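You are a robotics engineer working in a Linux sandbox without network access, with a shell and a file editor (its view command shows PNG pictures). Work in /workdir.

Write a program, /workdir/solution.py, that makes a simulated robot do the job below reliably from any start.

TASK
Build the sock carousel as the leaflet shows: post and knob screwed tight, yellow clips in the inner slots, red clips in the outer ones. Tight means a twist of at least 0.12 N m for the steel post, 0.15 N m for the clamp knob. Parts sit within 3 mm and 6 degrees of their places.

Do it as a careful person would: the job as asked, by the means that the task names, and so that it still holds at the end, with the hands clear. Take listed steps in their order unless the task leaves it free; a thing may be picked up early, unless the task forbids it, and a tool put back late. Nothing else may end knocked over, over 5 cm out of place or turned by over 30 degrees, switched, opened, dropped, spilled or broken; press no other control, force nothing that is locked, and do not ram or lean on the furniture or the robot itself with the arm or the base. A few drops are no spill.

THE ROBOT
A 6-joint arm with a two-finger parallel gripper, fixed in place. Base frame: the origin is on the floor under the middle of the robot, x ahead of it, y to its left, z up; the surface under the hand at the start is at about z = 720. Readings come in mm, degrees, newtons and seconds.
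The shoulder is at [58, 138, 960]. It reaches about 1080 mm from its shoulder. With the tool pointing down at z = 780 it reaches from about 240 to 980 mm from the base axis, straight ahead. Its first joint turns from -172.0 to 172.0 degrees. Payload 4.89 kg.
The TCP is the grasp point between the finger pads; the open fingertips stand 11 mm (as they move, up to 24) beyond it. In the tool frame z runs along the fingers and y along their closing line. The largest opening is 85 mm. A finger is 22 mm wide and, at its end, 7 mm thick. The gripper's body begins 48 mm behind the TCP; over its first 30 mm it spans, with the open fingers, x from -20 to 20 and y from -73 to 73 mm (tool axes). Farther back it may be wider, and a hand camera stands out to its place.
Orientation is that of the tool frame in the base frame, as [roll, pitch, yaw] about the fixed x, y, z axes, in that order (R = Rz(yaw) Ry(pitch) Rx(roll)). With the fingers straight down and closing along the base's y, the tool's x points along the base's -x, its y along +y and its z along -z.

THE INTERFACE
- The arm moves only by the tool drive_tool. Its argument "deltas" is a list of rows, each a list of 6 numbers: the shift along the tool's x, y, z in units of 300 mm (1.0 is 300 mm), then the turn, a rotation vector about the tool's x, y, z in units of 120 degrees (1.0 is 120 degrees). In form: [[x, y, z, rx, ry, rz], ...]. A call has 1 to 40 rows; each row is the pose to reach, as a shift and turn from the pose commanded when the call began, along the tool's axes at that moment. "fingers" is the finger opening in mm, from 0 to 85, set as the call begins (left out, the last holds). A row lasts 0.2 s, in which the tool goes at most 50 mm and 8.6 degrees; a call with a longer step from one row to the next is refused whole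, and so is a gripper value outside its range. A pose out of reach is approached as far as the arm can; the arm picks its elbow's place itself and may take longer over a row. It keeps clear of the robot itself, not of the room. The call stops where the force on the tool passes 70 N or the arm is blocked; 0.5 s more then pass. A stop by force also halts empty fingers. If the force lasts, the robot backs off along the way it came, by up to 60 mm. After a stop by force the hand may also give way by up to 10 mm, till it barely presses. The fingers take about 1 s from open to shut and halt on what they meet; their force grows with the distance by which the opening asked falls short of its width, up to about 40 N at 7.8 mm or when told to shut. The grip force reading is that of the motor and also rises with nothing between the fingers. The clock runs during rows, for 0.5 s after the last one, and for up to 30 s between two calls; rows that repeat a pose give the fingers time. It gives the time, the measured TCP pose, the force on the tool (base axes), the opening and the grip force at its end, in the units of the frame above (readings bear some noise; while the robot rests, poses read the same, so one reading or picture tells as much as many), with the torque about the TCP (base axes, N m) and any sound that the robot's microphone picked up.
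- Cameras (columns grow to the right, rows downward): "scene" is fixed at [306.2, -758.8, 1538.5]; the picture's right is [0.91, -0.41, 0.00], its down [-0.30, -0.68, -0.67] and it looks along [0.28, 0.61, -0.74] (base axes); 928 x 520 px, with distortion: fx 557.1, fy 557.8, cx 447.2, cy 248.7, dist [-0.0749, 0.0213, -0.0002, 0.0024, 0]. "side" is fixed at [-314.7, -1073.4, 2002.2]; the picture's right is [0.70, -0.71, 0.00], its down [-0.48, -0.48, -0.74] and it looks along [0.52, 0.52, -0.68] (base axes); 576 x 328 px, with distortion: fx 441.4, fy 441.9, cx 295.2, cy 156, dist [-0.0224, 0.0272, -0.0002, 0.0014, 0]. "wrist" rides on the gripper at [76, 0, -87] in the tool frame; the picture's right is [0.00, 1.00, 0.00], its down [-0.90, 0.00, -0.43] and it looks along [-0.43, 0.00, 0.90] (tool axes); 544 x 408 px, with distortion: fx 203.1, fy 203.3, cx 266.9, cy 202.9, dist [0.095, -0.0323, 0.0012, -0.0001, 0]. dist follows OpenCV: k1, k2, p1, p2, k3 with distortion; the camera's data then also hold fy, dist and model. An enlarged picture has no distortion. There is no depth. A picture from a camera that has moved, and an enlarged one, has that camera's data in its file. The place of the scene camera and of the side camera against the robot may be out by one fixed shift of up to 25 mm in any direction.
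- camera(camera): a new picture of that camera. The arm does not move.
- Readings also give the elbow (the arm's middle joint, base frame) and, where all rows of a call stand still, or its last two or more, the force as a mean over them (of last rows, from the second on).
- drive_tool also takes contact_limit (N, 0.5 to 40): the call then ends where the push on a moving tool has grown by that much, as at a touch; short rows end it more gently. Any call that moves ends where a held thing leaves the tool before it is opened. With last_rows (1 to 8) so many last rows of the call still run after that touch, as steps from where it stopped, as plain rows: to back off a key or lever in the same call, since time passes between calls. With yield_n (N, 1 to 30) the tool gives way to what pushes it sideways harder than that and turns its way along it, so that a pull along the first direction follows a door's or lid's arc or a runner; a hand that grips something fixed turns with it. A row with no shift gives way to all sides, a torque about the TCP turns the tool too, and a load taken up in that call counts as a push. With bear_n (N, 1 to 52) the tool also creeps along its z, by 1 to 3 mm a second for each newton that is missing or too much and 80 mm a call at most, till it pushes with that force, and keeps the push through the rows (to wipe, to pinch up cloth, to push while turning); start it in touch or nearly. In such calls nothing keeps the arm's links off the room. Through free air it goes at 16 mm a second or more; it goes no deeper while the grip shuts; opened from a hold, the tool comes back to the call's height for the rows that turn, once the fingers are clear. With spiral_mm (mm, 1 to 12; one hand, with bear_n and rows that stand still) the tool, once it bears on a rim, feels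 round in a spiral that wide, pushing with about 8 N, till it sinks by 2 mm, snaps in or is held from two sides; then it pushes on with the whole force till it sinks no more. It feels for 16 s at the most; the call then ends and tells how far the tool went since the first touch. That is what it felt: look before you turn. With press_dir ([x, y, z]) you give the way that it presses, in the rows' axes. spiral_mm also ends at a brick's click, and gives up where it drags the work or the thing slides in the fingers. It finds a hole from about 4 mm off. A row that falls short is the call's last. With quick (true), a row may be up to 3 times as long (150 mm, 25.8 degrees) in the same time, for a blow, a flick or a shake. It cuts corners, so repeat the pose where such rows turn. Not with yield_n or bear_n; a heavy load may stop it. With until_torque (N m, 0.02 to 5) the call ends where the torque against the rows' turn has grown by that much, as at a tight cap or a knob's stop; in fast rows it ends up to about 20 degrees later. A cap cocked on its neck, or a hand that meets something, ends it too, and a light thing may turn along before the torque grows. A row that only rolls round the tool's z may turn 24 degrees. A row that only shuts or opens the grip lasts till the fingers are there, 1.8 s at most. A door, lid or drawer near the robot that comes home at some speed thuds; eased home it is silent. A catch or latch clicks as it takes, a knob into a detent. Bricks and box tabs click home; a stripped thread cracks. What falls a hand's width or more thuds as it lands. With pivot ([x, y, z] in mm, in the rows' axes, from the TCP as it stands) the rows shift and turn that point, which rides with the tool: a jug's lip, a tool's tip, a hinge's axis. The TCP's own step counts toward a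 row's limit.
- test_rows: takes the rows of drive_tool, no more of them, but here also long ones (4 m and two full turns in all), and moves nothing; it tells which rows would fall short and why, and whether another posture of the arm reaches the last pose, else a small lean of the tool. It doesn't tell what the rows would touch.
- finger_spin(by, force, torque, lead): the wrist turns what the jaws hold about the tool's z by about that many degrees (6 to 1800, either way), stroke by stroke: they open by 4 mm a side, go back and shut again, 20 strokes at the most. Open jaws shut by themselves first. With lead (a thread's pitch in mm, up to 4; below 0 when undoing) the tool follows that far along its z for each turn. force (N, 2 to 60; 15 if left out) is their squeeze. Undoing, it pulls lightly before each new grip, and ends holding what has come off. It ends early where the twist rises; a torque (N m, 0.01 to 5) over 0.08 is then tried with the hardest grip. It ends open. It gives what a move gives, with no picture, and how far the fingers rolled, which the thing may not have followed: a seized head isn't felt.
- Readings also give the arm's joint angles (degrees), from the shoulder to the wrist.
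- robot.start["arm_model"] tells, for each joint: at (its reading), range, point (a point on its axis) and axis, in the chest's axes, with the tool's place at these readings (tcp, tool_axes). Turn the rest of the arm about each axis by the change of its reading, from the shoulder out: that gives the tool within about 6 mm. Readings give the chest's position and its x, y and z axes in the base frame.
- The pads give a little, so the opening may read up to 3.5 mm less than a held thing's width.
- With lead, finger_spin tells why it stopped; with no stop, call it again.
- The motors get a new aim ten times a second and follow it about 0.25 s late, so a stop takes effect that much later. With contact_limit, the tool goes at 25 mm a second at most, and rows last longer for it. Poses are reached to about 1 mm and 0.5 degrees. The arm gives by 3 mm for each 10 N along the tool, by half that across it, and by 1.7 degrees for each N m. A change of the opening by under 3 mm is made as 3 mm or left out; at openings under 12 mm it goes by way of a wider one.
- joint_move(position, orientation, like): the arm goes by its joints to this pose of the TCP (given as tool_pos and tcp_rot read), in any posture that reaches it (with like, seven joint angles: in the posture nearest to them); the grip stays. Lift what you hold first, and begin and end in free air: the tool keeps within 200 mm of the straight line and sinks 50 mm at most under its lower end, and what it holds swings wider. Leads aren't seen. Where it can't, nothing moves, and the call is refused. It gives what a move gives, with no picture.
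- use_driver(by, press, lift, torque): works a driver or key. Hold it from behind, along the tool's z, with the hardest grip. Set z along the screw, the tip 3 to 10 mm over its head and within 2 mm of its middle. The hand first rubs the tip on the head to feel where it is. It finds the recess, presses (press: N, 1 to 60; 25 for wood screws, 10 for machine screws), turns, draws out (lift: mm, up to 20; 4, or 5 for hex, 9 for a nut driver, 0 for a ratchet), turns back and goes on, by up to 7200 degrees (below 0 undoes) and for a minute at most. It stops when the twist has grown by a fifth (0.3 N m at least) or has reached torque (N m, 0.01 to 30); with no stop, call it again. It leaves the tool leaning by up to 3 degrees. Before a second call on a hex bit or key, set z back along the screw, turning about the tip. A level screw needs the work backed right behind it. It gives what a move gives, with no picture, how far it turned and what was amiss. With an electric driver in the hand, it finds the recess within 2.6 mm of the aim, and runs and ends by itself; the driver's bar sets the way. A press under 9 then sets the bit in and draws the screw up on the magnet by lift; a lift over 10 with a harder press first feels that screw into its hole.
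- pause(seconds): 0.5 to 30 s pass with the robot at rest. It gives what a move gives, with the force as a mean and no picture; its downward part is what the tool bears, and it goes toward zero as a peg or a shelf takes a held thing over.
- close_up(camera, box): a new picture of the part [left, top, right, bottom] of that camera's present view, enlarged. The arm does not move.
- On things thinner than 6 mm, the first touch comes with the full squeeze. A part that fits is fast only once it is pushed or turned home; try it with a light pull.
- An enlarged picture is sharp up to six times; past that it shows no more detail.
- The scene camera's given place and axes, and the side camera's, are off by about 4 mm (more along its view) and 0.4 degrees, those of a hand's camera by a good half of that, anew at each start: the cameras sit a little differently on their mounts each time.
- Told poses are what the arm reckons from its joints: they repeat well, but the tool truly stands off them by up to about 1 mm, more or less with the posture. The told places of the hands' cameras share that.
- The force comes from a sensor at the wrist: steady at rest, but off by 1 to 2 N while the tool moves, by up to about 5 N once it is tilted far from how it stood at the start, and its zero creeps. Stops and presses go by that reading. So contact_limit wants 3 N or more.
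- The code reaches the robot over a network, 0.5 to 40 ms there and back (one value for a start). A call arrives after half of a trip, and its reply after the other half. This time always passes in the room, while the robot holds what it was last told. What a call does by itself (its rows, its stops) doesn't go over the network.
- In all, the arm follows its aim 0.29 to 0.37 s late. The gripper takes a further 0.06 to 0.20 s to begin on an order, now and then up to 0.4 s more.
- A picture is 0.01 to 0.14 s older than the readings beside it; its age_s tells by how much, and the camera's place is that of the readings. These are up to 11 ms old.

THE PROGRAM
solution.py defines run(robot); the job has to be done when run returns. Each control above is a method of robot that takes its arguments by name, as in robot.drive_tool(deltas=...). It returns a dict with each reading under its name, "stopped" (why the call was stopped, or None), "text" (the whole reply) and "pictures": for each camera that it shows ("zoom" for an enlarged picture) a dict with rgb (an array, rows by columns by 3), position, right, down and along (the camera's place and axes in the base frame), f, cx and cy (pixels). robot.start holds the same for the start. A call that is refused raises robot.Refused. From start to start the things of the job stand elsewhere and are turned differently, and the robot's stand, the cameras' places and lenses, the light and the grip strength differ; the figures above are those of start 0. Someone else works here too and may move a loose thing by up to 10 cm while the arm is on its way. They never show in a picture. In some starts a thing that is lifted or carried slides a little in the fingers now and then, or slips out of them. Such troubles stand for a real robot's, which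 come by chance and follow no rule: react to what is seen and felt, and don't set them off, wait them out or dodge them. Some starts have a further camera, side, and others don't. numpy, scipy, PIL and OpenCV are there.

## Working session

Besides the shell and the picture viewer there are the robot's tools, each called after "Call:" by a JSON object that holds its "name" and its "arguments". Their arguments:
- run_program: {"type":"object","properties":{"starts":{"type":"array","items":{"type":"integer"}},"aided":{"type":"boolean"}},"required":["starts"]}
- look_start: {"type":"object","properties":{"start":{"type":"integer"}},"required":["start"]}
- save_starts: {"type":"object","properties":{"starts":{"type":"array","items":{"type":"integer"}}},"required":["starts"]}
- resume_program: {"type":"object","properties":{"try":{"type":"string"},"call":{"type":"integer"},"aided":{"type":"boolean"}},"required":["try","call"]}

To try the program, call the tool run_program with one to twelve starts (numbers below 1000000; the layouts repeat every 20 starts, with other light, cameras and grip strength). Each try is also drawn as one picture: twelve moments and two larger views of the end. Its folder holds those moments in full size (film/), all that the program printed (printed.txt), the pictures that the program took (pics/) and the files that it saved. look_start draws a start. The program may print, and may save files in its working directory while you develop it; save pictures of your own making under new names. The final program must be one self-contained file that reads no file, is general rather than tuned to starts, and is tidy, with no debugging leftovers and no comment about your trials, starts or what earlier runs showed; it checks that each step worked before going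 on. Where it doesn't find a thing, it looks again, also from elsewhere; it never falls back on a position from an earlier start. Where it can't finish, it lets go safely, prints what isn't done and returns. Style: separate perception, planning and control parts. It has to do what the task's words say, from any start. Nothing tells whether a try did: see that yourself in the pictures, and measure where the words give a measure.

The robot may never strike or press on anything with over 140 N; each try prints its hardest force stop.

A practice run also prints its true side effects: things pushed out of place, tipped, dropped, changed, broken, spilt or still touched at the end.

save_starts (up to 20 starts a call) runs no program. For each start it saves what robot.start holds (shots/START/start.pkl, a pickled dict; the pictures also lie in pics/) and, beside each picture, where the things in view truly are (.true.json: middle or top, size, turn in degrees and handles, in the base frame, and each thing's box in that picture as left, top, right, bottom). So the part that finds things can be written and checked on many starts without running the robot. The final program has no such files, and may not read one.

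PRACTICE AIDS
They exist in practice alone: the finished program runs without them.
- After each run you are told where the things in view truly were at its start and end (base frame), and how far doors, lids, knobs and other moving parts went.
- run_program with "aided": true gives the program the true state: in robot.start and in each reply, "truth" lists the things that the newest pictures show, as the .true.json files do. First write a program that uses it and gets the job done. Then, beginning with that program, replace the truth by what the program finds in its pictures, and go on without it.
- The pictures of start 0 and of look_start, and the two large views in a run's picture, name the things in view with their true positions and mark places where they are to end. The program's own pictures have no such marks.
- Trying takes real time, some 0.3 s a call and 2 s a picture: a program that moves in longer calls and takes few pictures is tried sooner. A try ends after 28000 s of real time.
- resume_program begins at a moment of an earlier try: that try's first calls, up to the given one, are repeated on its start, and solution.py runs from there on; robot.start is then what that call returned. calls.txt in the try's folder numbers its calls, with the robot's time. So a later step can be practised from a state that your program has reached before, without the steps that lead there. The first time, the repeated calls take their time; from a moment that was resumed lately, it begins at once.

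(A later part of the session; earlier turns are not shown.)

```bash
cd /workdir && sed -n '/STEP fit the arm/,$p' runs/017_start22/log.txt | grep -v "stop:" | cut -c1-165 | head -84
```

```text
[94 230s] STEP fit the arm
[94 230s]    route arm [545.9   9.6 762. ] yaw -41.0 tilt 11.8 cost 0.3 at [32.  0. 11.] lean 7/5 j6 23/-0 open 38  1.5s
[96 235s]    loose arm sup 0.97 n336 shift [ 0.7  0.9 -3.1] turn [ 0.  -1.  -0.6] tries 2
[97 239s]    move err [ 0.19 -0.54 -0.29] F [1.2 0.5 0.3] gap 37.6
[100 242s] Trying again, since the arm has left the fingers.
[112 260s]    stock True {'arm': 5, 'cover': 1, 'knob': 1, 'yellow clip': 5, 'red clip': 5} 5.1s level 719.2
[112 260s]      new arm [552.9  12.4 763.1] yaw -43.6 tilt 12.1
[112 260s]    route arm [552.9  12.4 763.1] yaw -43.6 tilt 12.1 cost 0.3 at [32.  0. 11.] lean 7/5 j6 26/-0 open 38  0.0s
[114 269s]    loose arm sup 0.98 n335 shift [ 1.   1.2 -4. ] turn [-0.4 -1.1 -0.6] tries 2
[115 273s]    move err [-0.51 -0.32  0.08] F [ 0.8 -0.1  0.6] gap 38.4
[118 276s]    held arm sup 0.95 n164 shift [-0.1 -0.5 -1.1] turn [-0.2 -0.4  0.2] tries 1
[120 279s]    held arm sup 0.94 n125 shift [-0.7  0.7 -2.4] turn [ 1.7  2.4 -0.2] tries 1
[120 279s]    fitted hub sup 0.91 n187 shift [ 0.4 -0.3 -0.3] turn [-0.   0.5  0.1] tries 1
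[122 282s]    move err [ 0.31 -0.12 27.86] F [-3.2  1.1 -1.1] gap 24.0
[126 286s]    held arm sup 0.93 n129 shift [-0.2 -0.2 -0.7] turn [ 0.4  0.6 -0. ] tries 1
[126 286s]    fitted hub sup 0.92 n198 shift [ 0.3 -0.5 -0.1] turn [0.1 0.4 0.2] tries 1
[128 289s]    move err [ 0.77 -0.4  29.25] F [-0.2  0.  -0.4] gap 24.0
[130 309s]    SPIRAL [ -1.3   1.5 -28.3] [-4.7  4.8  8.3] time_s: 309.0 tool_pos: [662.9, -239.1, 916.3] tcp_rot: [179.9, 7.5, 147.9] ft_force: [-4.7, 4.8, 8.3] mean
[131 309s]    held arm sup 0.94 n127 shift [-0.7  0.3 -2.3] turn [ 2.   3.4 -0.3] tries 1
[134 313s]    fitted arm sup 0.98 n285 shift [-2.   3.7 -2.5] turn [2.1 2.8 1.1] tries 1
[134 313s] STEP fit the arm
[134 313s]    route arm [733.8  19.3 760.4] yaw -103.0 tilt 11.2 cost 0.8 at [32.  0. 11.] lean 6/4 j6 88/-70 open 38  0.0s
[136 316s]    loose arm sup 0.95 n337 shift [ 2.3  0.3 -2.7] turn [-0.2  0.3 -0.5] tries 2
[137 320s]    move err [-0.86 -0.35  0.06] F [0.6 0.4 0.4] gap 39.2
[140 323s]    held arm sup 0.93 n162 shift [-0.3  0.2 -0.8] turn [-0.2 -0.5  0.1] tries 1
[142 328s]    held arm sup 0.90 n137 shift [-1.7 -0.   0.1] turn [ 0.2 -0.2  0. ] tries 1
[142 328s]    fitted hub sup 0.92 n162 shift [-1.5  1.7  0.2] turn [-0.5 -0.4  1.1] tries 1
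[144 332s]    move err [-0.63  0.24  3.06] F [ 0.1 -0.1  1.2] gap 24.0
[146 333s]    held arm sup 0.95 n150 shift [-0.1  0.2 -0.1] turn [-0.   0.2 -0.1] tries 1
[149 336s]    fitted arm sup 0.99 n289 shift [-1.7  1.4 -1. ] turn [-1.6  2.   0.9] tries 1
[149 336s] STEP fit the arm
[149 336s]    route arm [859.5  55.3 750.9] yaw 117.7 tilt 7.3 cost 1.1 at [32.  0. 11.] lean 3/6 j6 -120/68 open 38  0.0s
[151 340s]    loose arm sup 0.96 n325 shift [-0.2 -1.4  2.2] turn [-2.5 -3.  -0.1] tries 2
[152 344s]    move err [-0.16 -0.1   0.49] F [-0.7 -0.2  0.8] gap 39.2
[155 347s]    held arm sup 0.86 n202 shift [-0.6 -0.5 -1.9] turn [-0.2 -0.7 -0.2] tries 1
[158 358s]    held arm sup 0.92 n127 shift [-1.7  0.3 -0.3] turn [-0.1  0.1 -0. ] tries 1
[158 358s]    fitted hub sup 0.94 n122 shift [-0.3  0.6 -0.2] turn [-0.1  0.2  1. ] tries 1
[160 362s]    move err [-0.15  0.35  2.79] F [0.  0.4 1.5] gap 24.0
[162 363s]    held arm sup 0.92 n144 shift [-0.  -0.   0.1] turn [ 0.6 -0.   0.1] tries 1
[165 366s]    fitted arm sup 0.99 n303 shift [-1.9  0.2 -2.1] turn [ 2.8  0.2 -1. ] tries 1
[165 366s] STEP fit the arm
[165 366s]    route arm [380.6 242.1 741.9] yaw -47.2 tilt 7.2 cost 1.7 at [34.  0. 11.] lean 3/4 j6 60/137 open 38  0.0s
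[167 370s]    loose arm sup 0.83 n359 shift [-6.9  3.8 26.7] turn [-120.3  129.2  -24.6] tries 4
[167 370s]    route arm [378.7 243.2 730.2] yaw -46.9 tilt 170.0 cost 10.0 at [ 51.   0. -16.] lean 51/30 j6 23/89 open 38 VIA [714.  359.4 724.2] yaw 120.0 tilt 90.
[169 373s]    loose arm sup 0.82 n279 shift [  5.6  -3.8 -26.5] turn [ 121.1 -129.7   29.9] tries 4
[169 373s]    route arm [378.4 241.9 738. ] yaw -47.0 tilt 10.8 cost 1.7 at [36.  0. 11.] lean 4/9 j6 58/136 open 38  0.0s
[171 376s]    loose arm sup 0.82 n349 shift [-1.7  1.5  1.1] turn [1.  0.2 0.2] tries 4
[172 380s]    move err [-0.16 -0.23 -0.51] F [0.2 0.4 0.9] gap 39.2
[175 382s]    held arm sup 0.74 n169 shift [ 1.4 -1.2 -4.2] turn [-0.1  0.2  1.8] tries 37
[177 388s]    held arm sup 0.68 n129 shift [ 4.8 -1.4 -6.9] turn [  0.7 -14.    0.3] tries 37
[177 388s]    fitted hub sup 0.91 n71 shift [ 0.2 -0.2 -0. ] turn [ 0.2  0.1 -0.5] tries 1
[180 398s]    held arm sup 0.82 n143 shift [-4.4 10.5 11.4] turn [35.  13.9 -1.5] tries 37
[180 398s]    fitted hub sup 0.91 n91 shift [-0.1 -0.1 -0. ] turn [0.1 0.1 0.1] tries 1
[180 398s]    WAIT shifted [18.71 35.7   5.  ] lean 33
[183 408s]    held arm sup 0.72 n167 shift [6.  1.5 0.7] turn [  1.1 -17.7   1. ] tries 37
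[183 408s]    fitted hub sup 0.70 n26 shift [-0.3 -0.  -0. ] turn [-0.  -0.1 -0.5] tries 1
[185 414s]    move err [-0.   -0.98  2.12] F [-0.5  0.   1.8] gap 24.3
[187 414s]    held arm sup 0.91 n97 shift [-0.2  0.1 -2.9] turn [ 0.1 -1.6 -0.5] tries 1
[188 416s] SOUND heard: thud
[190 417s]    UNSEEN arm sup 0.04 n367 shift [-0.4  0.9  0.3] turn [-0.1  0.1 -0.1] tries 3
[192 420s]    UNSEEN arm sup 0.01 n466 shift [ 0.1 -1.5  0.2] turn [-0.   0.1  0.9] tries 3
[194 427s]    UNSEEN arm sup 0.03 n463 shift [-1.3 -1.3  0.6] turn [0.1 0.4 1.2] tries 3
[194 427s] Trying again, since the arm is not seen in its place.
[206 446s]    stock True {'arm': 2, 'cover': 1, 'knob': 1, 'yellow clip': 5, 'red clip': 5} 4.7s level 719.2
[206 446s]      new arm [ 648.1 -159.5  742.3] yaw -153.8 tilt 178.0
[206 446s]    route arm [ 648.1 -159.5  742.3] yaw -153.8 tilt 178.0 None 0.0s
[206 446s]    route arm [625.4 187.9 775.2] yaw 120.5 tilt 16.8 cost 2.8 at [31.  0. 16.] lean 12/6 j6 -107/141 open 38  0.1s
[208 454s]    loose arm sup 0.85 n339 shift [-1.6  5.4 27.8] turn [  87.  -147.4   52.9] tries 4
[208 454s]    route arm [628.5 184.1 769.5] yaw 120.6 tilt 162.4 cost 16.0 at [ 44.   0. -23.] lean 48/60 j6 85/23 open 38 VIA [599.4 384.  724.2] yaw -30.0 tilt 90.
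[210 462s]    loose arm sup 0.77 n341 shift [-1.1  3.  -3.2] turn [ 0.9  2.1 -0.4] tries 4
[211 466s]    move err [-0.29 -0.14  0.18] F [-3.7 -1.4  2. ] gap 38.1
[214 468s]    held arm sup 0.82 n307 shift [ 1.1 -1.8 -2.1] turn [ 2.4  0.9 -1.2] tries 1
[216 473s]    held arm sup 0.65 n326 shift [-0.4 -0.2 -1.2] turn [0.1 0.3 0.1] tries 37
[218 477s]    move err [0.4  0.37 2.98] F [ 4.   1.8 -2.1] gap 24.3
[221 481s]    route arm [ 648.1 -159.5  742.3] yaw -153.8 tilt 178.0 None 0.0s
[221 481s]    route arm [599.6 384.3 724.8] yaw -19.0 tilt 89.8 cost 11.4 at [44.  0.  6.] lean 45/44 j6 60/131 open 38  0.0s
[223 486s]    loose arm sup 0.88 n305 shift [ 2.  -0.1 -0.6] turn [-0.2  0.1  3.3] tries 2
[224 490s]    move err [-0.22  0.23 -0.21] F [-3.3 -1.1  1.8] gap 39.2
[227 493s]    held arm sup 0.89 n84 shift [ 0.4 -0.7  0.2] turn [0.3 0.  0. ] tries 1
[227 493s]    WAIT shifted [18.04 36.05  5.  ] lean 44
[229 498s]    held arm sup 0.81 n84 shift [-1.2 -0.8 -0.4] turn [ 0.  -0.9  0.3] tries 1
[229 498s]    fitted hub sup 0.75 n21 shift [ 0.1  0.2 -0. ] turn [-0.1  0.   0. ] tries 1
[231 502s]    move err [-0.06 -0.24  2.13] F [-1.2 -0.3  1.4] gap 24.0
[233 503s]    held arm sup 0.84 n83 shift [-0.3 -0.1  0.6] turn [-0.  -0.  -0.1] tries 1
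```

```bash
cd /workdir && wc -l src/* && cat src/a_geometry.py src/b_parts.py
```

```text
  173 src/a_geometry.py
  158 src/b_parts.py
  397 src/c_perception.py
  469 src/d_planning.py
  175 src/e_control.py
  243 src/f_scout.py
  314 src/g_job.py
 1929 total
"""Builds the sock carousel: post, hub, five arms, cover, knob, yellow clips, red clips.

Parts: geometry and part models, perception, planning, control, and the job itself.
Lengths are in mm, angles in degrees, forces in N.
"""
import collections
import contextlib
import functools
import itertools

import cv2
import numpy as np
from scipy import ndimage
from scipy.spatial import ConvexHull, cKDTree
from scipy.spatial.transform import Rotation

# ======================================================================================
# Geometry
# ======================================================================================
X, Y, Z = np.eye(3)


def unit(v):
    return np.asarray(v, float) / max(np.linalg.norm(v), 1e-9)


def wrap(angle, period=360.0):
    return (angle + period / 2) % period - period / 2


def bearing(v):
    return float(np.degrees(np.arctan2(v[1], v[0])))


def heading(angle):
    return np.array([np.cos(np.radians(angle)), np.sin(np.radians(angle)), 0.0])


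def angle_between(a, b):
    return float(np.degrees(np.arccos(np.clip(unit(a) @ unit(b), -1, 1))))


def rotation(vector):
    return cv2.Rodrigues(np.radians(np.asarray(vector, float)))[0]


def rotation_vector(matrix):
    return Rotation.from_matrix(matrix).as_rotvec(degrees=True)


class Pose:
    """A rigid transform."""

    def __init__(self, p=(0, 0, 0), R=None):
        self.p = np.array(p, float)
        self.R = np.eye(3) if R is None else np.array(R, float)

    def __matmul__(self, other):
        return Pose(self.R @ other.p + self.p, self.R @ other.R)

    def __call__(self, points):
        return np.asarray(points, float) @ self.R.T + self.p

    def inv(self):
        return Pose(-self.R.T @ self.p, self.R.T)

    def shifted(self, shift):
        return Pose(self.p + shift, self.R)

    def turned(self, vector, about=None):
        """Turned by a rotation vector in the outer frame, about a point (its own origin by default)."""
        about, turn = self.p if about is None else np.asarray(about, float), rotation(vector)
        return Pose(about + turn @ (self.p - about), turn @ self.R)

    def towards(self, other, share):
        turn = rotation(share * rotation_vector(other.R @ self.R.T))
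        return Pose(self.p + share * (other.p - self.p), turn @ self.R)

    def apart(self, other):
        """Distance and angle to another pose."""
        return np.linalg.norm(other.p - self.p), np.linalg.norm(rotation_vector(other.R @ self.R.T))

    @property
    def yaw(self):
        return bearing(self.R[:, 0])

    @property
    def tilt(self):
        return angle_between(self.R[:, 2], Z)


def upright(p, yaw=0.0):
    return Pose(p, rotation(yaw * Z))


def twist(q):
    return Pose(q[:3], rotation(q[3:6]))


def axes_from(z, y):
    """Right-handed axes with the given z and a y as near as can be to the given one."""
    z = unit(z)
    x = unit(np.cross(y, z))
    return np.column_stack([x, np.cross(z, x), z])


def pointing_down(yaw):
    """Tool axes with the fingers down and the hand camera looking towards the bearing yaw."""
    return rotation(yaw * Z) @ np.diag([-1.0, 1.0, -1.0])


def circle(radius, count=32):
    a = np.linspace(0, 2 * np.pi, count, endpoint=False)
    return radius * np.column_stack([np.cos(a), np.sin(a)])


def rectangle(x0, x1, y0, y1):
    return np.array([[x0, y0], [x1, y0], [x1, y1], [x0, y1]], float)


def rounded(x0, x1, y0, y1, radius):
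    a = np.radians([[180], [270], [0], [90]] + np.linspace(0, 90, 4))
    corners = rectangle(x0 + radius, x1 - radius, y0 + radius, y1 - radius)
    return (corners[:, None] + radius * np.stack([np.cos(a), np.sin(a)], -1)).reshape(-1, 2)


def layers(*levels):
    """The corners of a convex solid, from pairs of an outline and its height."""
    return np.vstack([np.column_stack([outline, np.full(len(outline), z)]) for outline, z in levels])


def box(x0, x1, y0, y1, z0, z1):
    return layers((rectangle(x0, x1, y0, y1), z0), (rectangle(x0, x1, y0, y1), z1))


def lathe(*profile, count=32):
    return layers(*[(circle(radius, count), z) for radius, z in profile])


def ramp(values, low, high):
    """0 at low, 1 at high, linear between."""
    return np.clip((values - low) / (high - low), 0, 1)


def surface(solid, spacing):
    """Points spread over the faces of a convex solid."""
    points = [solid]
    for a, b, c in solid[ConvexHull(solid).simplices]:
        steps = int(2 * max(np.linalg.norm([b - a, c - a, c - b], axis=1)) / spacing) + 1
        u, v = np.mgrid[:steps + 1, :steps + 1].reshape(2, -1) / steps
        points.append((a + np.outer(u, b - a) + np.outer(v, c - a))[u + v < 1.0001])
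    points = np.vstack(points)
    return points[np.unique(np.round(points / spacing), axis=0, return_index=True)[1]]


def box_distance(points, boxes):
    """The least distance from any of the points to any box (rows of low and high corners); below 0 inside."""
    if not len(points):
        return np.inf
    beyond = np.maximum(boxes[:, None, 0] - points, points - boxes[:, None, 1])
    return float((np.linalg.norm(np.maximum(beyond, 0), axis=2) + np.minimum(beyond.max(2), 0)).min())


def behind(eye, points, boxes):
    """Which points are hidden from an eye by any of the boxes."""
    crossings = (boxes[:, :, None] - eye) / (points - eye + 1e-6)
    enter, leave = crossings.min(1).max(2), crossings.max(1).min(2)
    return ((enter < leave) & (enter < 1) & (leave > 0)).any(0)


def segment_distance(points, a, b):
    share = np.clip((points - a) @ (b - a) / ((b - a) @ (b - a)), 0, 1)
    return np.linalg.norm(points - a - np.outer(share, b - a), axis=1)


# ======================================================================================
# Models of the parts, the things around them, and the hand
# ======================================================================================
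TABLE_HEIGHT = 720.0
THREAD_LEAD = 1.25
POST_SEAT, HUB_SEAT, COVER_SEAT, KNOB_SEAT = 24.0, 144.0, 186.0, 196.0     # above the foot's underside
SHAFT_LENGTH, POST_LENGTH = 120.0, 184.0
IN_STAND, IN_RACK = Pose(5 * Z), Pose(70 * Z)                               # how the post and the clips are laid out
RACK_TOP = 34.0                                                             # what is lower is hidden in the rack
INNER_SLOT, OUTER_SLOT = 67.0, 122.0                                        # along an arm, from its peg
POCKETS = [upright(18 * heading(72 * k) + 42 * Z, 72 * k) for k in range(5)]   # the arms' poses on the hub
CAROUSEL_RADIUS = 165.0
PALM = -47.0
HAND_CAMERA = Pose((76, 0, -87), axes_from((-0.4315, 0, 0.9021), (-0.9021, 0, -0.4315)))


def finger_tip(gap):
    """How far the fingertips stand beyond the TCP at this opening."""
    return np.sqrt(57.5 ** 2 - (gap / 2 - 5.7) ** 2) - 33


def finger_boxes(gap):
    half, tip = gap / 2, finger_tip(gap)
    right = np.array([[(-11, half, tip - 8), (11, half + 7.5, tip)],
                      [(-11, half, tip - 40), (11, half + 13.5, tip - 7)],
                      [(-14, half + 2, tip - 58), (14, half + 24, tip - 38)],
                      [(-19, half + 12, tip - 70), (19, half + 33, tip - 44)]])
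    left = right.copy()
    left[:, :, 1] = -right[:, ::-1, 1]
    return np.vstack([right, left])


BODY_BOXES = np.array([[(-20, -66, -95), (20, 66, PALM - 1)],
                       [(-40, -40, -150), (40, 40, -72)],
                       [(-57, -20, -128), (-38, 20, -84)],
                       [(30, -20, -128), (104, 20, -76)]], float)


def behind_hand(points, gap):
    """Which points (in the tool's frame) the hand hides from its own camera."""
    return behind(HAND_CAMERA.p, points, np.vstack([finger_boxes(gap), BODY_BOXES[:1]]) + [[-1.0], [1.0]])


class Shape:
    """A kind of thing: its colour, convex solids, the rims of its blind holes, and how it can rest.

    period is the turn about its own z that leaves it the same (0 for a round thing), trials the turns that
    look alike from afar; rests are rotation vectors from upright, the usual one first.
    """

    def __init__(self, name, colour, solids, rims=(), period=0, trials=(0,), rests=((0, 0, 0),), spacing=4.0):
        self.name, self.colour, self.solids, self.rims = name, colour, solids, rims
        self.period, self.trials, self.spacing, self.is_round = period, trials, spacing, period < 90
        self.corners = np.vstack(solids)
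        self.centre = (self.corners.min(0) + self.corners.max(0)) / 2
        self.radius = np.linalg.norm(self.corners - self.centre, axis=1).max()
        self.boxes = np.array([(solid.min(0), solid.max(0)) for solid in solids])
        self.rests = [self.resting(rotation(vector)) for vector in rests]

    def cloud(self):
        return np.vstack([surface(solid, self.spacing) for solid in self.solids])

    def resting(self, R):
        """Its pose with these axes when it lies on z = 0 with its middle over the origin."""
        middle = R @ self.centre
        return Pose((-middle[0], -middle[1], -(self.corners @ R[2]).min()), R)


def slab(outline, z0, z1, edge):
    """A convex outline drawn out from z0 to z1, with chamfers of the given size."""
    low, high = outline.min(0), outline.max(0)
    inner = (low + high) / 2 + (outline - (low + high) / 2) * (1 - 2 * edge / (high - low))
    return layers((inner, z0), (outline, z0 + edge), (outline, z1 - edge), (inner, z1))


def arm_solids():
    def piece(*outline):
        return slab(np.array(outline, float), -10, 0, 0.4)

    end = rounded(130.65, 146, -12, 12, 5)[4:12]
    bar = np.array([(22, 5.65), (141, 5.65), (141, 12), (22, 12)])
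    return [piece((-5, -6), (12, -6), (12, 6), (-5, 6)),
            piece((10, -6), (22, -12), (58.35, -12), (58.35, 12), (22, 12), (10, 6)),
            piece(*rectangle(75.65, 113.35, -12, 12)), piece((130.65, -12), *end, (130.65, 12)),
            piece(*bar), piece(*bar * (1, -1)),
            layers((rectangle(-5, 5, -5, 5), -9), (rectangle(-5, 5, -5, 5), -35), (rectangle(-4, 4, -4, 4), -36))]


def clip_shape(colour):
    head = slab(rounded(-12.9, 12.9, -8.9, 8.9, 2), 0, 12, 1.35)
    body = layers((rectangle(-8, 8, -5, 5), 1), (rectangle(-8, 8, -5, 5), -54), (rectangle(-4, 4, -5, 5), -64))
    shape = Shape(colour + " clip", colour, [head, body], period=180, trials=(0, 45, 90, 135),
                  rests=[(86.5, 0, 0), (0, 85, 0)])
    shape.rests.insert(0, IN_RACK)
    return shape


ON_SIDE, OVER = (90, 0, 0), (180, 0, 0)
MIRROR = "mirror"       # no colour of its own
FOOT = Shape("foot", "teal", [lathe((72, 0), (72, 11), (70, 13), count=64), lathe((15, 12), (14, 24))])
POST = Shape("post", MIRROR, [lathe((11, 0), (11, SHAFT_LENGTH), count=24),
                              lathe((4, SHAFT_LENGTH), (4, POST_LENGTH - 1), (3, POST_LENGTH), count=16)],
             [layers((circle(11, 24), SHAFT_LENGTH))], rests=[ON_SIDE])
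POST_TOP = Shape("post's top", "white", [lathe((11, SHAFT_LENGTH - 0.5), (11, SHAFT_LENGTH), count=24),
                                         POST.solids[1]])
POST_GLEAM = Shape("lying post's bright stripe", "grey", [solid * (0.72, 0.72, 1) for solid in POST.solids])
HUB = Shape("hub", "teal", [slab(circle(29, 48), 0, 32, 1)],
            [pocket(layers((rectangle(-5.35, 5.35, -5.35, 5.35), -10))) for pocket in POCKETS]
            + [layers((circle(4.55, 12), 32))], period=72, trials=(0, 18, 36, 54), rests=[(0, 0, 0), OVER, ON_SIDE])
ARM = Shape("arm", "white", arm_solids(), period=360, trials=(0, 180),
            rests=[(0, 10.4, 0), OVER, ON_SIDE, (-90, 0, 0)])
COVER = Shape("cover", "white", [slab(circle(28, 48), 0, 10, 1)], [layers((circle(4.55, 12), 10))])
KNOB = Shape("knob", "teal", [lathe((15.6, 4), (15.6, 17.5), (11, 20.5), (4, 22)), lathe((10, 0), (10, 4))]
             + [lathe((3.7, 3.5), (3.7, 17.2), count=10) + 13.5 * heading(36 * k) for k in range(10)],
             period=36, trials=(0, 18), rests=[(0, 0, 0), OVER, ON_SIDE])
YELLOW_CLIP, RED_CLIP = clip_shape("yellow"), clip_shape("red")
TRAY = Shape("tray", "wood", [box(-135, 135, -57, 57, 0, 4), box(-135, 135, 53, 61, 0, 30),
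                              box(-135, 135, -61, -53, 0, 30)], period=180)
RACK = Shape("rack", "wood", [box(-125, 125, -22.5, 22.5, 0, 32)], period=180, spacing=6)
STAND = Shape("stand", "wood", [box(-35, 35, -35, 35, 0, 28)], period=90, spacing=6)
LEAFLET = Shape("leaflet", "white", [layers((rectangle(0, 195, -215, 215), 0), (rectangle(144, 150, -215, 215), 272))],
                spacing=10)
LEAFLET_SHADE = Shape("ground behind the leaflet", "white", [layers((rectangle(0, 1, -215, 215), 0),
                                                                    (rectangle(700, 701, -480, 480), 1))])
PARTS = {POST: 1, HUB: 1, ARM: 5, COVER: 1, KNOB: 1, YELLOW_CLIP: 5, RED_CLIP: 5}      # in the leaflet's order
CLIP_SLOTS = {YELLOW_CLIP: INNER_SLOT, RED_CLIP: OUTER_SLOT}
FIXTURES = {TRAY: 1, RACK: 2, STAND: 1}


class Thing:
    """One thing in the room, where it is believed to be."""

    def __init__(self, shape, pose):
        self.shape, self.pose, self.fitted = shape, pose, False

    @property
    def middle(self):
        return self.pose(self.shape.centre)

    @property
    def top(self):
        return self.pose(self.shape.corners)[:, 2].max()

    @property
    def cloud(self):
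        return self.pose(self.shape.cloud)

    @property
    def look(self):
        """The shape by which it is recognised from above."""
        return self.shape if self.shape is not POST else POST_TOP if self.pose.tilt < 30 else POST_GLEAM

    @property
    def marks(self):
        return self.pose(self.look.corners)
```

```bash
cd /workdir && cat src/c_perception.py
```

```text
# ======================================================================================
# Perception
# ======================================================================================
class Lens:
    """What is learnt about the hand camera: its colour cast and how it truly sits on its mount."""

    def __init__(self):
        self.correction, self.gain, self.table_tone = Pose(), np.ones(3, np.float32), 38.0

    def balance(self, views):
        pixels = np.vstack([view.smooth[::3, ::3].reshape(-1, 3) for view in views])
        pale = pixels[(pixels.min(1) > 0.72 * pixels.max(1)) & (abs(pixels.max(1) - 195) < 52)]
        if len(pale) > 200:
            self.gain = 1 / np.median(pale / pale.mean(1, keepdims=True), axis=0)
        hue, strength, value = cv2.cvtColor(pixels[None] * self.gain, cv2.COLOR_RGB2HSV)[0].T
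        brown = (abs(hue - 30) < 15) & (strength > 0.35) & (value > 60)
        if brown.any():
            self.table_tone = float(np.median((hue + 20 * strength)[brown]))
        for view in views:
            view.shares.clear()

    def share(self, rgb, colour):
        """How well each pixel goes with a colour, from 0 to 1."""
        hue, strength, value = cv2.split(cv2.cvtColor(rgb * self.gain, cv2.COLOR_RGB2HSV))
        hue, tone = np.where(hue > 300, hue - 360, hue), hue + 20 * strength - self.table_tone
        teal = ramp(abs(hue - 172), 55, 35) * ramp(strength, 0.15, 0.28) * ramp(value, 15, 30)
        brown = ramp(abs(hue - 32), 24, 18) * ramp(strength, 0.15, 0.25) * ramp(value, 20, 40)
        yellow = ramp(hue + 30 * strength, 62, 67) * ramp(hue, 36, 42) * ramp(hue, 85, 72) * ramp(value, 35, 55)
        return {"teal": lambda: teal,
                "white": lambda: ramp(strength, 0.36, 0.2) * ramp(value, 60, 100),
                "grey": lambda: ramp(strength, 0.45, 0.25),
                "yellow": lambda: yellow * ramp(strength, 0.3, 0.4),
                "red": lambda: ramp(abs(hue - 1), 18, 12) * ramp(strength, 0.32, 0.45) * ramp(value, 35, 55),
                "wood": lambda: brown * ramp(tone, 3.5, 6.5) * ramp(strength, 0.28, 0.36) * (1 - yellow),
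                "table": lambda: brown * ramp(strength, 0.26, 0.36) * (1 - yellow)}[colour]()


class View:
    """One enlarged picture of the hand camera, with the hand as it stood."""

    def __init__(self, picture, lens, tool, gap):
        u, _, v = np.linalg.svd(np.column_stack([picture["right"], picture["down"], picture["along"]]))
        self.told, self.lens, self.tool, self.gap = Pose(picture["position"], u @ v), lens, tool, gap
        self.focus, self.centre = picture["f"], np.array([picture["cx"], picture["cy"]])
        self.smooth = cv2.GaussianBlur(np.asarray(picture["rgb"], np.float32), (0, 0), 0.8)
        self.size = np.array(self.smooth.shape[1::-1])
        self.shares, self.screen = {}, None

    @property
    def camera(self):
        return self.told @ self.lens.correction

    def share(self, colour):
        if colour not in self.shares:
            self.shares[colour] = self.lens.share(self.smooth, colour).astype(np.float32)
        return self.shares[colour]

    def project(self, points, camera=None):
        seen = (camera or self.camera).inv()(points)
        return seen[..., :2] / np.maximum(seen[..., 2:], 5.0) * self.focus + self.centre

    def shows(self, points, camera=None, border=4):
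        """Which points lie in the picture and not behind the fingers or what they hold."""
        pixels = self.project(points, camera)
        shown = ((pixels > border) & (pixels < self.size - border - 1)).all(1)
        if self.screen is not None:
            column, row = np.clip(np.round(pixels), 0, self.size - 1).astype(int).T
            shown &= self.screen[row, column] == 0
        return shown & ~behind_hand(self.tool.inv()(points), self.gap)

    def outlines(self, shape, pose, camera=None, above=-np.inf):
        """The mask of a thing in this picture, and the corners that bound each of its solids."""
        mask, loops = np.zeros(self.size[::-1], np.uint8), []
        for solid in shape.solids:
            points = np.maximum(pose(solid), (-np.inf, -np.inf, above))
            pixels = np.clip(self.project(points, camera), -5000, 5000)
            order = cv2.convexHull(pixels.astype(np.float32), returnPoints=False)[:, 0]
            cv2.fillConvexPoly(mask, np.round(pixels[order] * 16).astype(np.int32), 1, shift=4)
            loops.append(points[order])
        return mask, loops

    def screen_off(self, shape, pose, above=-np.inf):
        """Leaves out the pixels that a nearer thing covers, or its part above a height."""
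        mask = cv2.dilate(self.outlines(shape, pose, above=above)[0], np.ones((7, 7), np.uint8))
        self.screen = mask if self.screen is None else self.screen | mask

    def sample(self, image, pixels):
        pixels = pixels.astype(np.float32)
        return cv2.remap(image, pixels[..., 0], pixels[..., 1], cv2.INTER_LINEAR, borderMode=cv2.BORDER_REPLICATE)


class Edges:
    """Points on a thing's outline and rims in one view, and how far off the picture's edges lie from them."""

    def __init__(self, view, camera, shape, pose, reach, floor):
        self.camera = camera
        mask, loops = view.outlines(shape, pose, camera)
        facing = unit(camera.p - pose(shape.centre)) @ pose.R[:, 2] > 0.3
        rims = [pose(rim) for rim in shape.rims] if facing else []
        spots = [self.spread(view, loop, number >= len(loops)) for number, loop in enumerate(loops + rims)]
        points, normals, on_rim = (np.concatenate(column) for column in zip(*spots))
        pixels = view.project(points, camera)
        column, row = np.clip(np.round(pixels + 2.2 * normals), 0, view.size - 1).astype(int).T
        keep = (on_rim | (mask[row, column] == 0)) & view.shows(points, camera) & (points[:, 2] > floor)
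        self.points, self.pixels, self.normals, self.on_rim = points[keep], pixels[keep], normals[keep], on_rim[keep]
        self.offset = self.weight = self.inside = self.blended = np.zeros(0)
        if keep.any():
            self.search(view, shape.colour, reach)
        seen = camera.inv()(self.points)
        across = np.column_stack([self.normals, -(self.normals * seen[:, :2]).sum(1) / seen[:, 2]])
        self.pull = (across * view.focus / seen[:, 2:]) @ camera.R.T

    def spread(self, view, loop, is_rim):
        """Evenly spaced points round a loop, with normals that point away from the material."""
        pixels = np.clip(view.project(loop, self.camera), -5000, 5000)
        sides = np.roll(pixels, -1, 0) - pixels
        lengths = np.linalg.norm(sides, axis=1) + 1e-9
        marks = np.arange(1.0, lengths.sum(), max(4.0, lengths.sum() / 200))
        side = np.searchsorted(np.cumsum(lengths), marks)
        share = 1 - (np.cumsum(lengths)[side] - marks) / lengths[side]
        normals = (sides[:, ::-1] * (1, -1) / lengths[:, None])[side]
        normals *= np.sign((normals * (pixels[side] - pixels.mean(0))).sum(1, keepdims=True)) * (-1 if is_rim else 1)
        return loop[side] + share[:, None] * (np.roll(loop, -1, 0) - loop)[side], normals, np.full(len(side), is_rim)

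    def search(self, view, colour, reach):
        step = 0.5 if reach < 8 else 1.0
        one, count = int(1 / step), int((reach + 2.5) / step)
        along = np.arange(-count, count + 1) * step
        line = self.pixels[:, None] + along[:, None] * self.normals[:, None]
        rgb = view.sample(view.smooth, line)
        drop = np.roll(rgb, one, 1) - np.roll(rgb, -one, 1)
        slope = np.linalg.norm(drop, axis=2)
        inside, outside = np.ones_like(slope), np.zeros_like(slope)
        if colour != MIRROR:
            share = view.sample(view.share(colour), line)
            slope[self.on_rim] = np.maximum(drop[self.on_rim].sum(2), 0) / 1.7
            inside, outside = np.roll(share, 2 * one, 1), np.roll(share, -2 * one, 1) * ~self.on_rim[:, None]
        before, after = np.roll(slope, 1, 1), np.roll(slope, -1, 1)
        score = ramp(slope, 3, 22) * inside * (1 - 0.75 * outside) * (slope >= before) * (slope >= after)
        best = np.argmax(score * np.exp(-0.5 * (along / reach) ** 2) * (abs(along) <= reach), axis=1)
        at = np.arange(len(best)), best
        bend = np.minimum(before[at] - 2 * slope[at] + after[at], -1e-6)
        self.offset = along[best] + step * np.clip(0.5 * (before[at] - after[at]) / bend, -1, 1)
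        self.weight = score[at] * (abs(along[best]) <= reach)
        self.inside, self.blended = inside[:, count], (inside * outside)[:, count]

    def motion(self, frame):
        """How the points move along their normals, per mm and degree of a shift and turn in a frame."""
        lever = np.radians(np.cross(self.points - frame.p, self.pull))
        return np.hstack([self.pull @ frame.R, lever @ frame.R])

    @property
    def matched(self):
        return (self.weight > 0.15) & (abs(self.offset) < 1.5)


class Fit(Thing):
    """The pose that best lays a shape's edges onto those of some views.

    slack says how far the guess may be off (three shifts, three turns) in the anchor's frame, reach how far
    edges are looked for; what lies below floor is hidden. seen is the length of the outline in view, support
    the share of it that was found, and merit ranks rival fits to the same views.
    """
    MOUNT_SLACK = np.array([2.0, 2.0, 2.5, 0.25, 0.25, 0.25])
    ARM_SLACK = 0.3

    def __init__(self, shape, guess, views, slack, anchor=None, reach=6.0, floor=-np.inf, calibrate=False):
        super().__init__(shape, guess)
        self.views, self.floor, self.anchor = views, floor, anchor or level_frame(shape, guess)
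        self.mount, self.cameras = Pose(), [view.camera for view in views]
        loose = np.repeat([self.ARM_SLACK] * (len(views) - 1) + [self.ARM_SLACK if calibrate else 0.0], 3)
        self.slack = np.maximum(np.concatenate([slack, self.MOUNT_SLACK * calibrate, loose]), 1e-3)
        self.moved = np.zeros(len(self.slack))
        for span in np.geomspace(max(reach, 1.0), 0.5, 5 + int(reach > 4) + int(reach > 10)):
            self.improve(self.edges(span))
        self.found = self.edges(0.5)
        self.seen = sum(len(edges.offset) for edges in self.found)
        matched = sum(edges.matched.sum() for edges in self.found)
        unclear = sum((edges.blended * ~edges.matched).sum() for edges in self.found)
        missed = self.seen - matched - 0.6 * unclear
        self.support, self.merit = matched / (matched + missed + 3), matched - 1.5 * missed

    def edges(self, span):
        return [Edges(view, camera, self.shape, self.pose,
                      np.clip(span * view.focus / np.linalg.norm(self.middle - camera.p), 2.5, 50), self.floor)
                for view, camera in zip(self.views, self.cameras)]

    def improve(self, found):
        rows = []
        for number, edges in enumerate(found):
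            block = np.zeros((len(edges.offset), len(self.slack)))
            block[:, :6], block[:, 6:12] = edges.motion(self.anchor), -edges.motion(edges.camera)
            block[:, 12 + 3 * number:15 + 3 * number] = block[:, 6:9]
            rows.append(block)
        rows = np.vstack(rows)
        offset, trust = (np.concatenate([getattr(edges, key) for edges in found]) for key in ("offset", "weight"))
        if trust.sum() < 2:
            return
        step, widest = np.zeros(len(self.slack)), max(np.percentile(abs(offset[trust > 0]), 80), 1.0)
        for scale in np.geomspace(1.5 * widest, max(widest / 3, 0.9), 4):
            weight = trust / (1 + ((offset - rows @ step) / scale) ** 2) ** 2 / (1 + 0.5 * scale) ** 2
            step = np.linalg.solve(rows.T @ (rows * weight[:, None]) + np.diag(self.slack ** -2),
                                   rows.T @ (weight * offset) - self.moved / self.slack ** 2)
        self.moved += step
        self.pose = self.anchor @ twist(step) @ self.anchor.inv() @ self.pose
        self.anchor = self.anchor.shifted(self.anchor.R @ step[:3])
        self.mount = self.mount @ twist(step[6:12])
        self.cameras = [camera @ twist(step[6:12]) @ Pose(shift)
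                        for camera, shift in zip(self.cameras, step[12:].reshape(-1, 3))]


def best_fit(fits):
    return max(fits, key=lambda fit: fit.merit, default=None)


def level_frame(shape, pose):
    """A level frame in the middle of a thing, with x under the thing's own x."""
    return upright(pose(shape.centre), pose.yaw)


class Plan:
    """The views of a survey, laid onto level planes and seen from straight above."""
    CELL = 2.5

    def __init__(self, views, level, middle, radius):
        self.views, self.level, self.maps = views, level, {}
        steps = np.arange(-radius, radius, self.CELL)
        self.grid = np.stack(np.meshgrid(middle[0] + steps, middle[1] + steps), -1)

    def map(self, colour, height):
        """The colour's share on a plane, from the view that looks most steeply; NaN where none shows it."""
        height = 10 * round(height / 10)
        if (colour, height) not in self.maps:
            points = np.dstack([self.grid, np.full(self.grid.shape[:2], self.level + height)])
            result, steepest = np.full(points.shape[:2], np.nan, np.float32), np.zeros(points.shape[:2])
            for view in self.views:
                pixels, rays = view.project(points), view.camera.p - points
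                steep = rays[..., 2] / np.linalg.norm(rays, axis=2)
                better = ((pixels > 1) & (pixels < view.size - 2)).all(2) & (steep > steepest)
                better[better] = view.shows(points[better], border=1)
                result[better], steepest[better] = view.sample(view.share(colour), pixels)[better], steep[better]
            self.maps[colour, height] = result
        return self.maps[colour, height]

    def stencil(self, shape, pose):
        """A filter that answers 1 to the shape's plan on an empty ground."""
        half = int(shape.radius / self.CELL) + 7
        inner = np.zeros((2 * half + 1, 2 * half + 1), np.uint8)
        for solid in shape.solids:
            hull = cv2.convexHull((pose(solid)[:, :2] / self.CELL + half).astype(np.float32))
            cv2.fillConvexPoly(inner, np.round(hull * 16).astype(np.int32), 1, shift=4)
        away = ndimage.distance_transform_edt(~ndimage.binary_fill_holes(inner)) * self.CELL
        ring = (away > 5) & (away < 15)
        return (inner / inner.sum() - ring / ring.sum()).astype(np.float32)

    def spots(self, shape, rest, allowed, count, least=0.25):
        """The likeliest poses of a shape that rests in a given way."""
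        heights = rest(shape.corners)[:, 2]
        shares = np.nan_to_num(self.map(shape.colour, 0.85 * heights.max()))
        standing = shape.is_round and abs(rest.R[2, 2]) > 0.99
        yaws = [0] if standing else np.arange(0, 360 if shape is POST_GLEAM else 180, np.clip(700 / shape.radius, 5, 20))
        scores = np.stack([cv2.filter2D(shares, -1, self.stencil(shape, upright((0, 0, 0), yaw) @ rest),
                                        borderType=cv2.BORDER_CONSTANT) for yaw in yaws])
        score = scores.max(0) * allowed
        apart = int(max(11, 0.5 * shape.radius / self.CELL))
        peaks = np.argwhere((score == ndimage.maximum_filter(score, apart)) & (score > least))
        peaks = sorted(map(tuple, peaks), key=lambda peak: -score[peak])[:count]
        return [upright((*self.grid[peak], self.level), yaws[scores[(slice(None), *peak)].argmax()]) for peak in peaks]

    def table(self):
        """The outline of the table top, as far as it is seen."""
        brown = ndimage.binary_opening(self.map("table", 0) > 0.5, iterations=6)
        labels, count = ndimage.label(brown)
        if not count:
            return None
        points = self.grid[labels == np.bincount(labels[brown]).argmax()]
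        return cv2.convexHull(points.astype(np.float32))[:, 0]

    def within(self, outline, margin):
        mask = np.zeros(self.grid.shape[:2], np.uint8)
        cv2.fillConvexPoly(mask, np.round((outline - self.grid[0, 0]) / self.CELL).astype(np.int32), 1)
        return (ndimage.distance_transform_edt(mask) - ndimage.distance_transform_edt(1 - mask)) * self.CELL > -margin

    def covered(self, things):
        mask = np.zeros(self.grid.shape[:2], np.uint8)
        for thing in things:
            if thing.middle[2] < self.level + 100:
                corners = (thing.pose(thing.shape.corners)[:, :2] - self.grid[0, 0]) / self.CELL
                cv2.fillConvexPoly(mask, cv2.convexHull(np.round(corners).astype(np.int32)), 1)
        return mask > 0

    def leaflet(self, table):
        """The leaflet's pose, from the long straight edge on which it stands."""
        brown = self.map("table", 0) > 0.5
        sheet = ndimage.binary_opening(ndimage.binary_closing(self.map("white", 0) > 0.5, iterations=2), iterations=8)
        edge = self.grid[sheet & ndimage.binary_dilation(brown, iterations=2) & self.within(table, -25)]
        best = 80, None
        for yaw in np.arange(-50, 50, 0.5):
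            local = edge @ rotation(yaw * Z)[:2, :2]
            depth = densest(local[:, 0], 7)
            row = local[abs(local[:, 0] - depth) < 3.6, 1]
            row = row[abs(row - densest(row, 440)) < 221]
            if len(row) > best[0]:
                middle = depth * heading(yaw) + np.percentile(row, [1, 99]).mean() * heading(yaw + 90)
                best = len(row), upright(middle + self.level * Z, yaw)
        return best[1]


def densest(values, width):
    """The middle of the window that holds the most values."""
    values = np.sort(values)
    if not len(values):
        return 0.0
    return values[np.argmax(np.searchsorted(values, values + width) - np.arange(len(values)))] + width / 2


def views_of(views, shape, pose, count=2):
    """The views that show the most of a thing, the best one last."""
    def worth(view):
        ray = view.camera.p - pose(shape.centre)
        return view.shows(pose(shape.corners)).mean() ** 2 * unit(ray)[2] * view.focus / np.linalg.norm(ray)

    ranked = sorted(views, key=worth)[-count:]
    return [view for view in ranked if worth(view) >= 0.25 * worth(ranked[-1])]


def fit_resting(shape, spot, rests, views):
    """The best fit of a thing near a spot on the table, over the ways it may rest, be propped up and be turned."""
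    views, fits = views_of(views, shape, spot @ rests[0]), []
    slack, lifts = ((15, 15, 15, 2, 12, 15), (0, 18)) if shape is ARM else ((15, 15, 1, 0.5, 0.5, 15), (0,))
    for rest, lift in itertools.product(rests, lifts):
        floor = spot.p[2] + RACK_TOP if rest is IN_RACK else -np.inf
        for turn in shape.trials if rest.tilt < 15 else (0, 90, 180, 270) if shape.radius < 35 else (0, 180):
            fits.append(Fit(shape, spot @ upright(lift * Z, turn) @ rest, views, slack, reach=10, floor=floor))
    return best_fit([fit for fit in fits if fit.cloud[:, 2].min() > spot.p[2] - 9] or fits)


def fit_loose(thing, views, level):
    """A new measure of a loose thing, near where it was seen."""
    shape, pose = thing.look, thing.pose
    floor = pose.p[2] - IN_RACK.p[2] + RACK_TOP if shape in CLIP_SLOTS and pose.tilt < 30 else -np.inf
    slack = (8, 8, 4, 2, 4, 8) if shape is ARM else (8, 8, 1.5, 1, 1, 8 * bool(shape.period or pose.tilt > 30))
    guesses = [pose, pose @ Pose(-10 * Z, rotation(OVER))] if shape is ARM else [pose]
    best = best_fit(Fit(shape, guess, views, slack, reach=7, floor=floor) for guess in guesses)
    if best.support < 0.85:
        guesses = [guess.turned(turn * pose.R[:, 2], about=thing.middle)
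                   for guess in guesses for turn in shape.trials[1:]]
        best = best_fit([best] + [Fit(shape, guess, views, slack, reach=7, floor=floor) for guess in guesses])
    if best.support < 0.75:
        wider = Fit(shape, pose, views, np.maximum(slack, (12, 12, 5, 10, 10, 0)), reach=14, floor=floor)
        best = wider if wider.support > best.support + 0.1 and wider.cloud[:, 2].min() > level - 6 else best
    return best


def fit_held(shape, guess, view, floor):
    """The fit of a thing between the fingers, where it may have slid down and swung."""
    pads = view.tool @ Pose((finger_tip(view.gap) - 8) * Z)
    across = pads.R[:, 1]
    slack = np.array((3, 0.7, 3, 0.7, 3, 4 * bool(shape.period) if shape.is_round else 0.7))
    kept = Fit(shape, guess, [view], slack, pads, 4, floor)
    if kept.support > 0.8:
        return kept
    guesses = (guess.shifted(slide * (across[2] * across - Z)).turned(swing * across, about=pads.p)
               for slide in (0, 6, 13, 21) for swing in (0, 8, -8, 16, -16, 26, -26, 38, -38))
    slid = best_fit(Fit(shape, guess, [view], 1.5 * slack, pads, 6, floor) for guess in guesses)
    return slid if slid.merit > kept.merit + 0.15 * kept.seen else kept


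def detect(plan, shape, rests, allowed, count, known=(), least=0.45, doubted=()):
    """Up to count fits of different things of one shape, none of them where a known thing of that colour is."""
    taken = [thing for thing in known if thing.shape.colour == shape.colour.replace("grey", "white")]
    spots = [(spot, rests if shape is ARM else [rest]) for rest in (rests[:1] if shape is ARM else rests)
             for spot in plan.spots(shape, rest, allowed & ~plan.covered(taken), count + 3)]
    fits = [fit_resting(shape, *spot, plan.views) for spot in spots]
    chosen = []
    for fit in sorted(fits, key=lambda fit: 0.3 * any(overlap(fit, other) for other in doubted) - fit.support):
        in_view = max(view.shows(fit.cloud[::5]).mean() for view in fit.views) > 0.5
        if in_view and fit.support > least and not any(overlap(fit, other) for other in chosen + taken):
            chosen.append(fit)
    return chosen[:count]


def post_in_stand(views, known, doubted):
    """The post, if it is seen in a stand or no view tells against it."""
    guesses = [upright(stand.pose.p) @ IN_STAND for stand in known if stand.shape is STAND]
    fits = [Fit(POST_TOP, guess, views_of(views, POST_TOP, guess), (5, 5, 1, 0.5, 0.5, 0), reach=8)
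            for guess in guesses]
    return [fit for fit in fits
            if fit.support > 0.35 or fit.seen < 20 and not any(overlap(fit, other) for other in doubted)]


def overlap(one, other):
    """Whether two sightings claim the same room."""
    apart = cKDTree(other.cloud).query(one.cloud[::3])[0]
    return (apart < 7).mean() > 0.35
```

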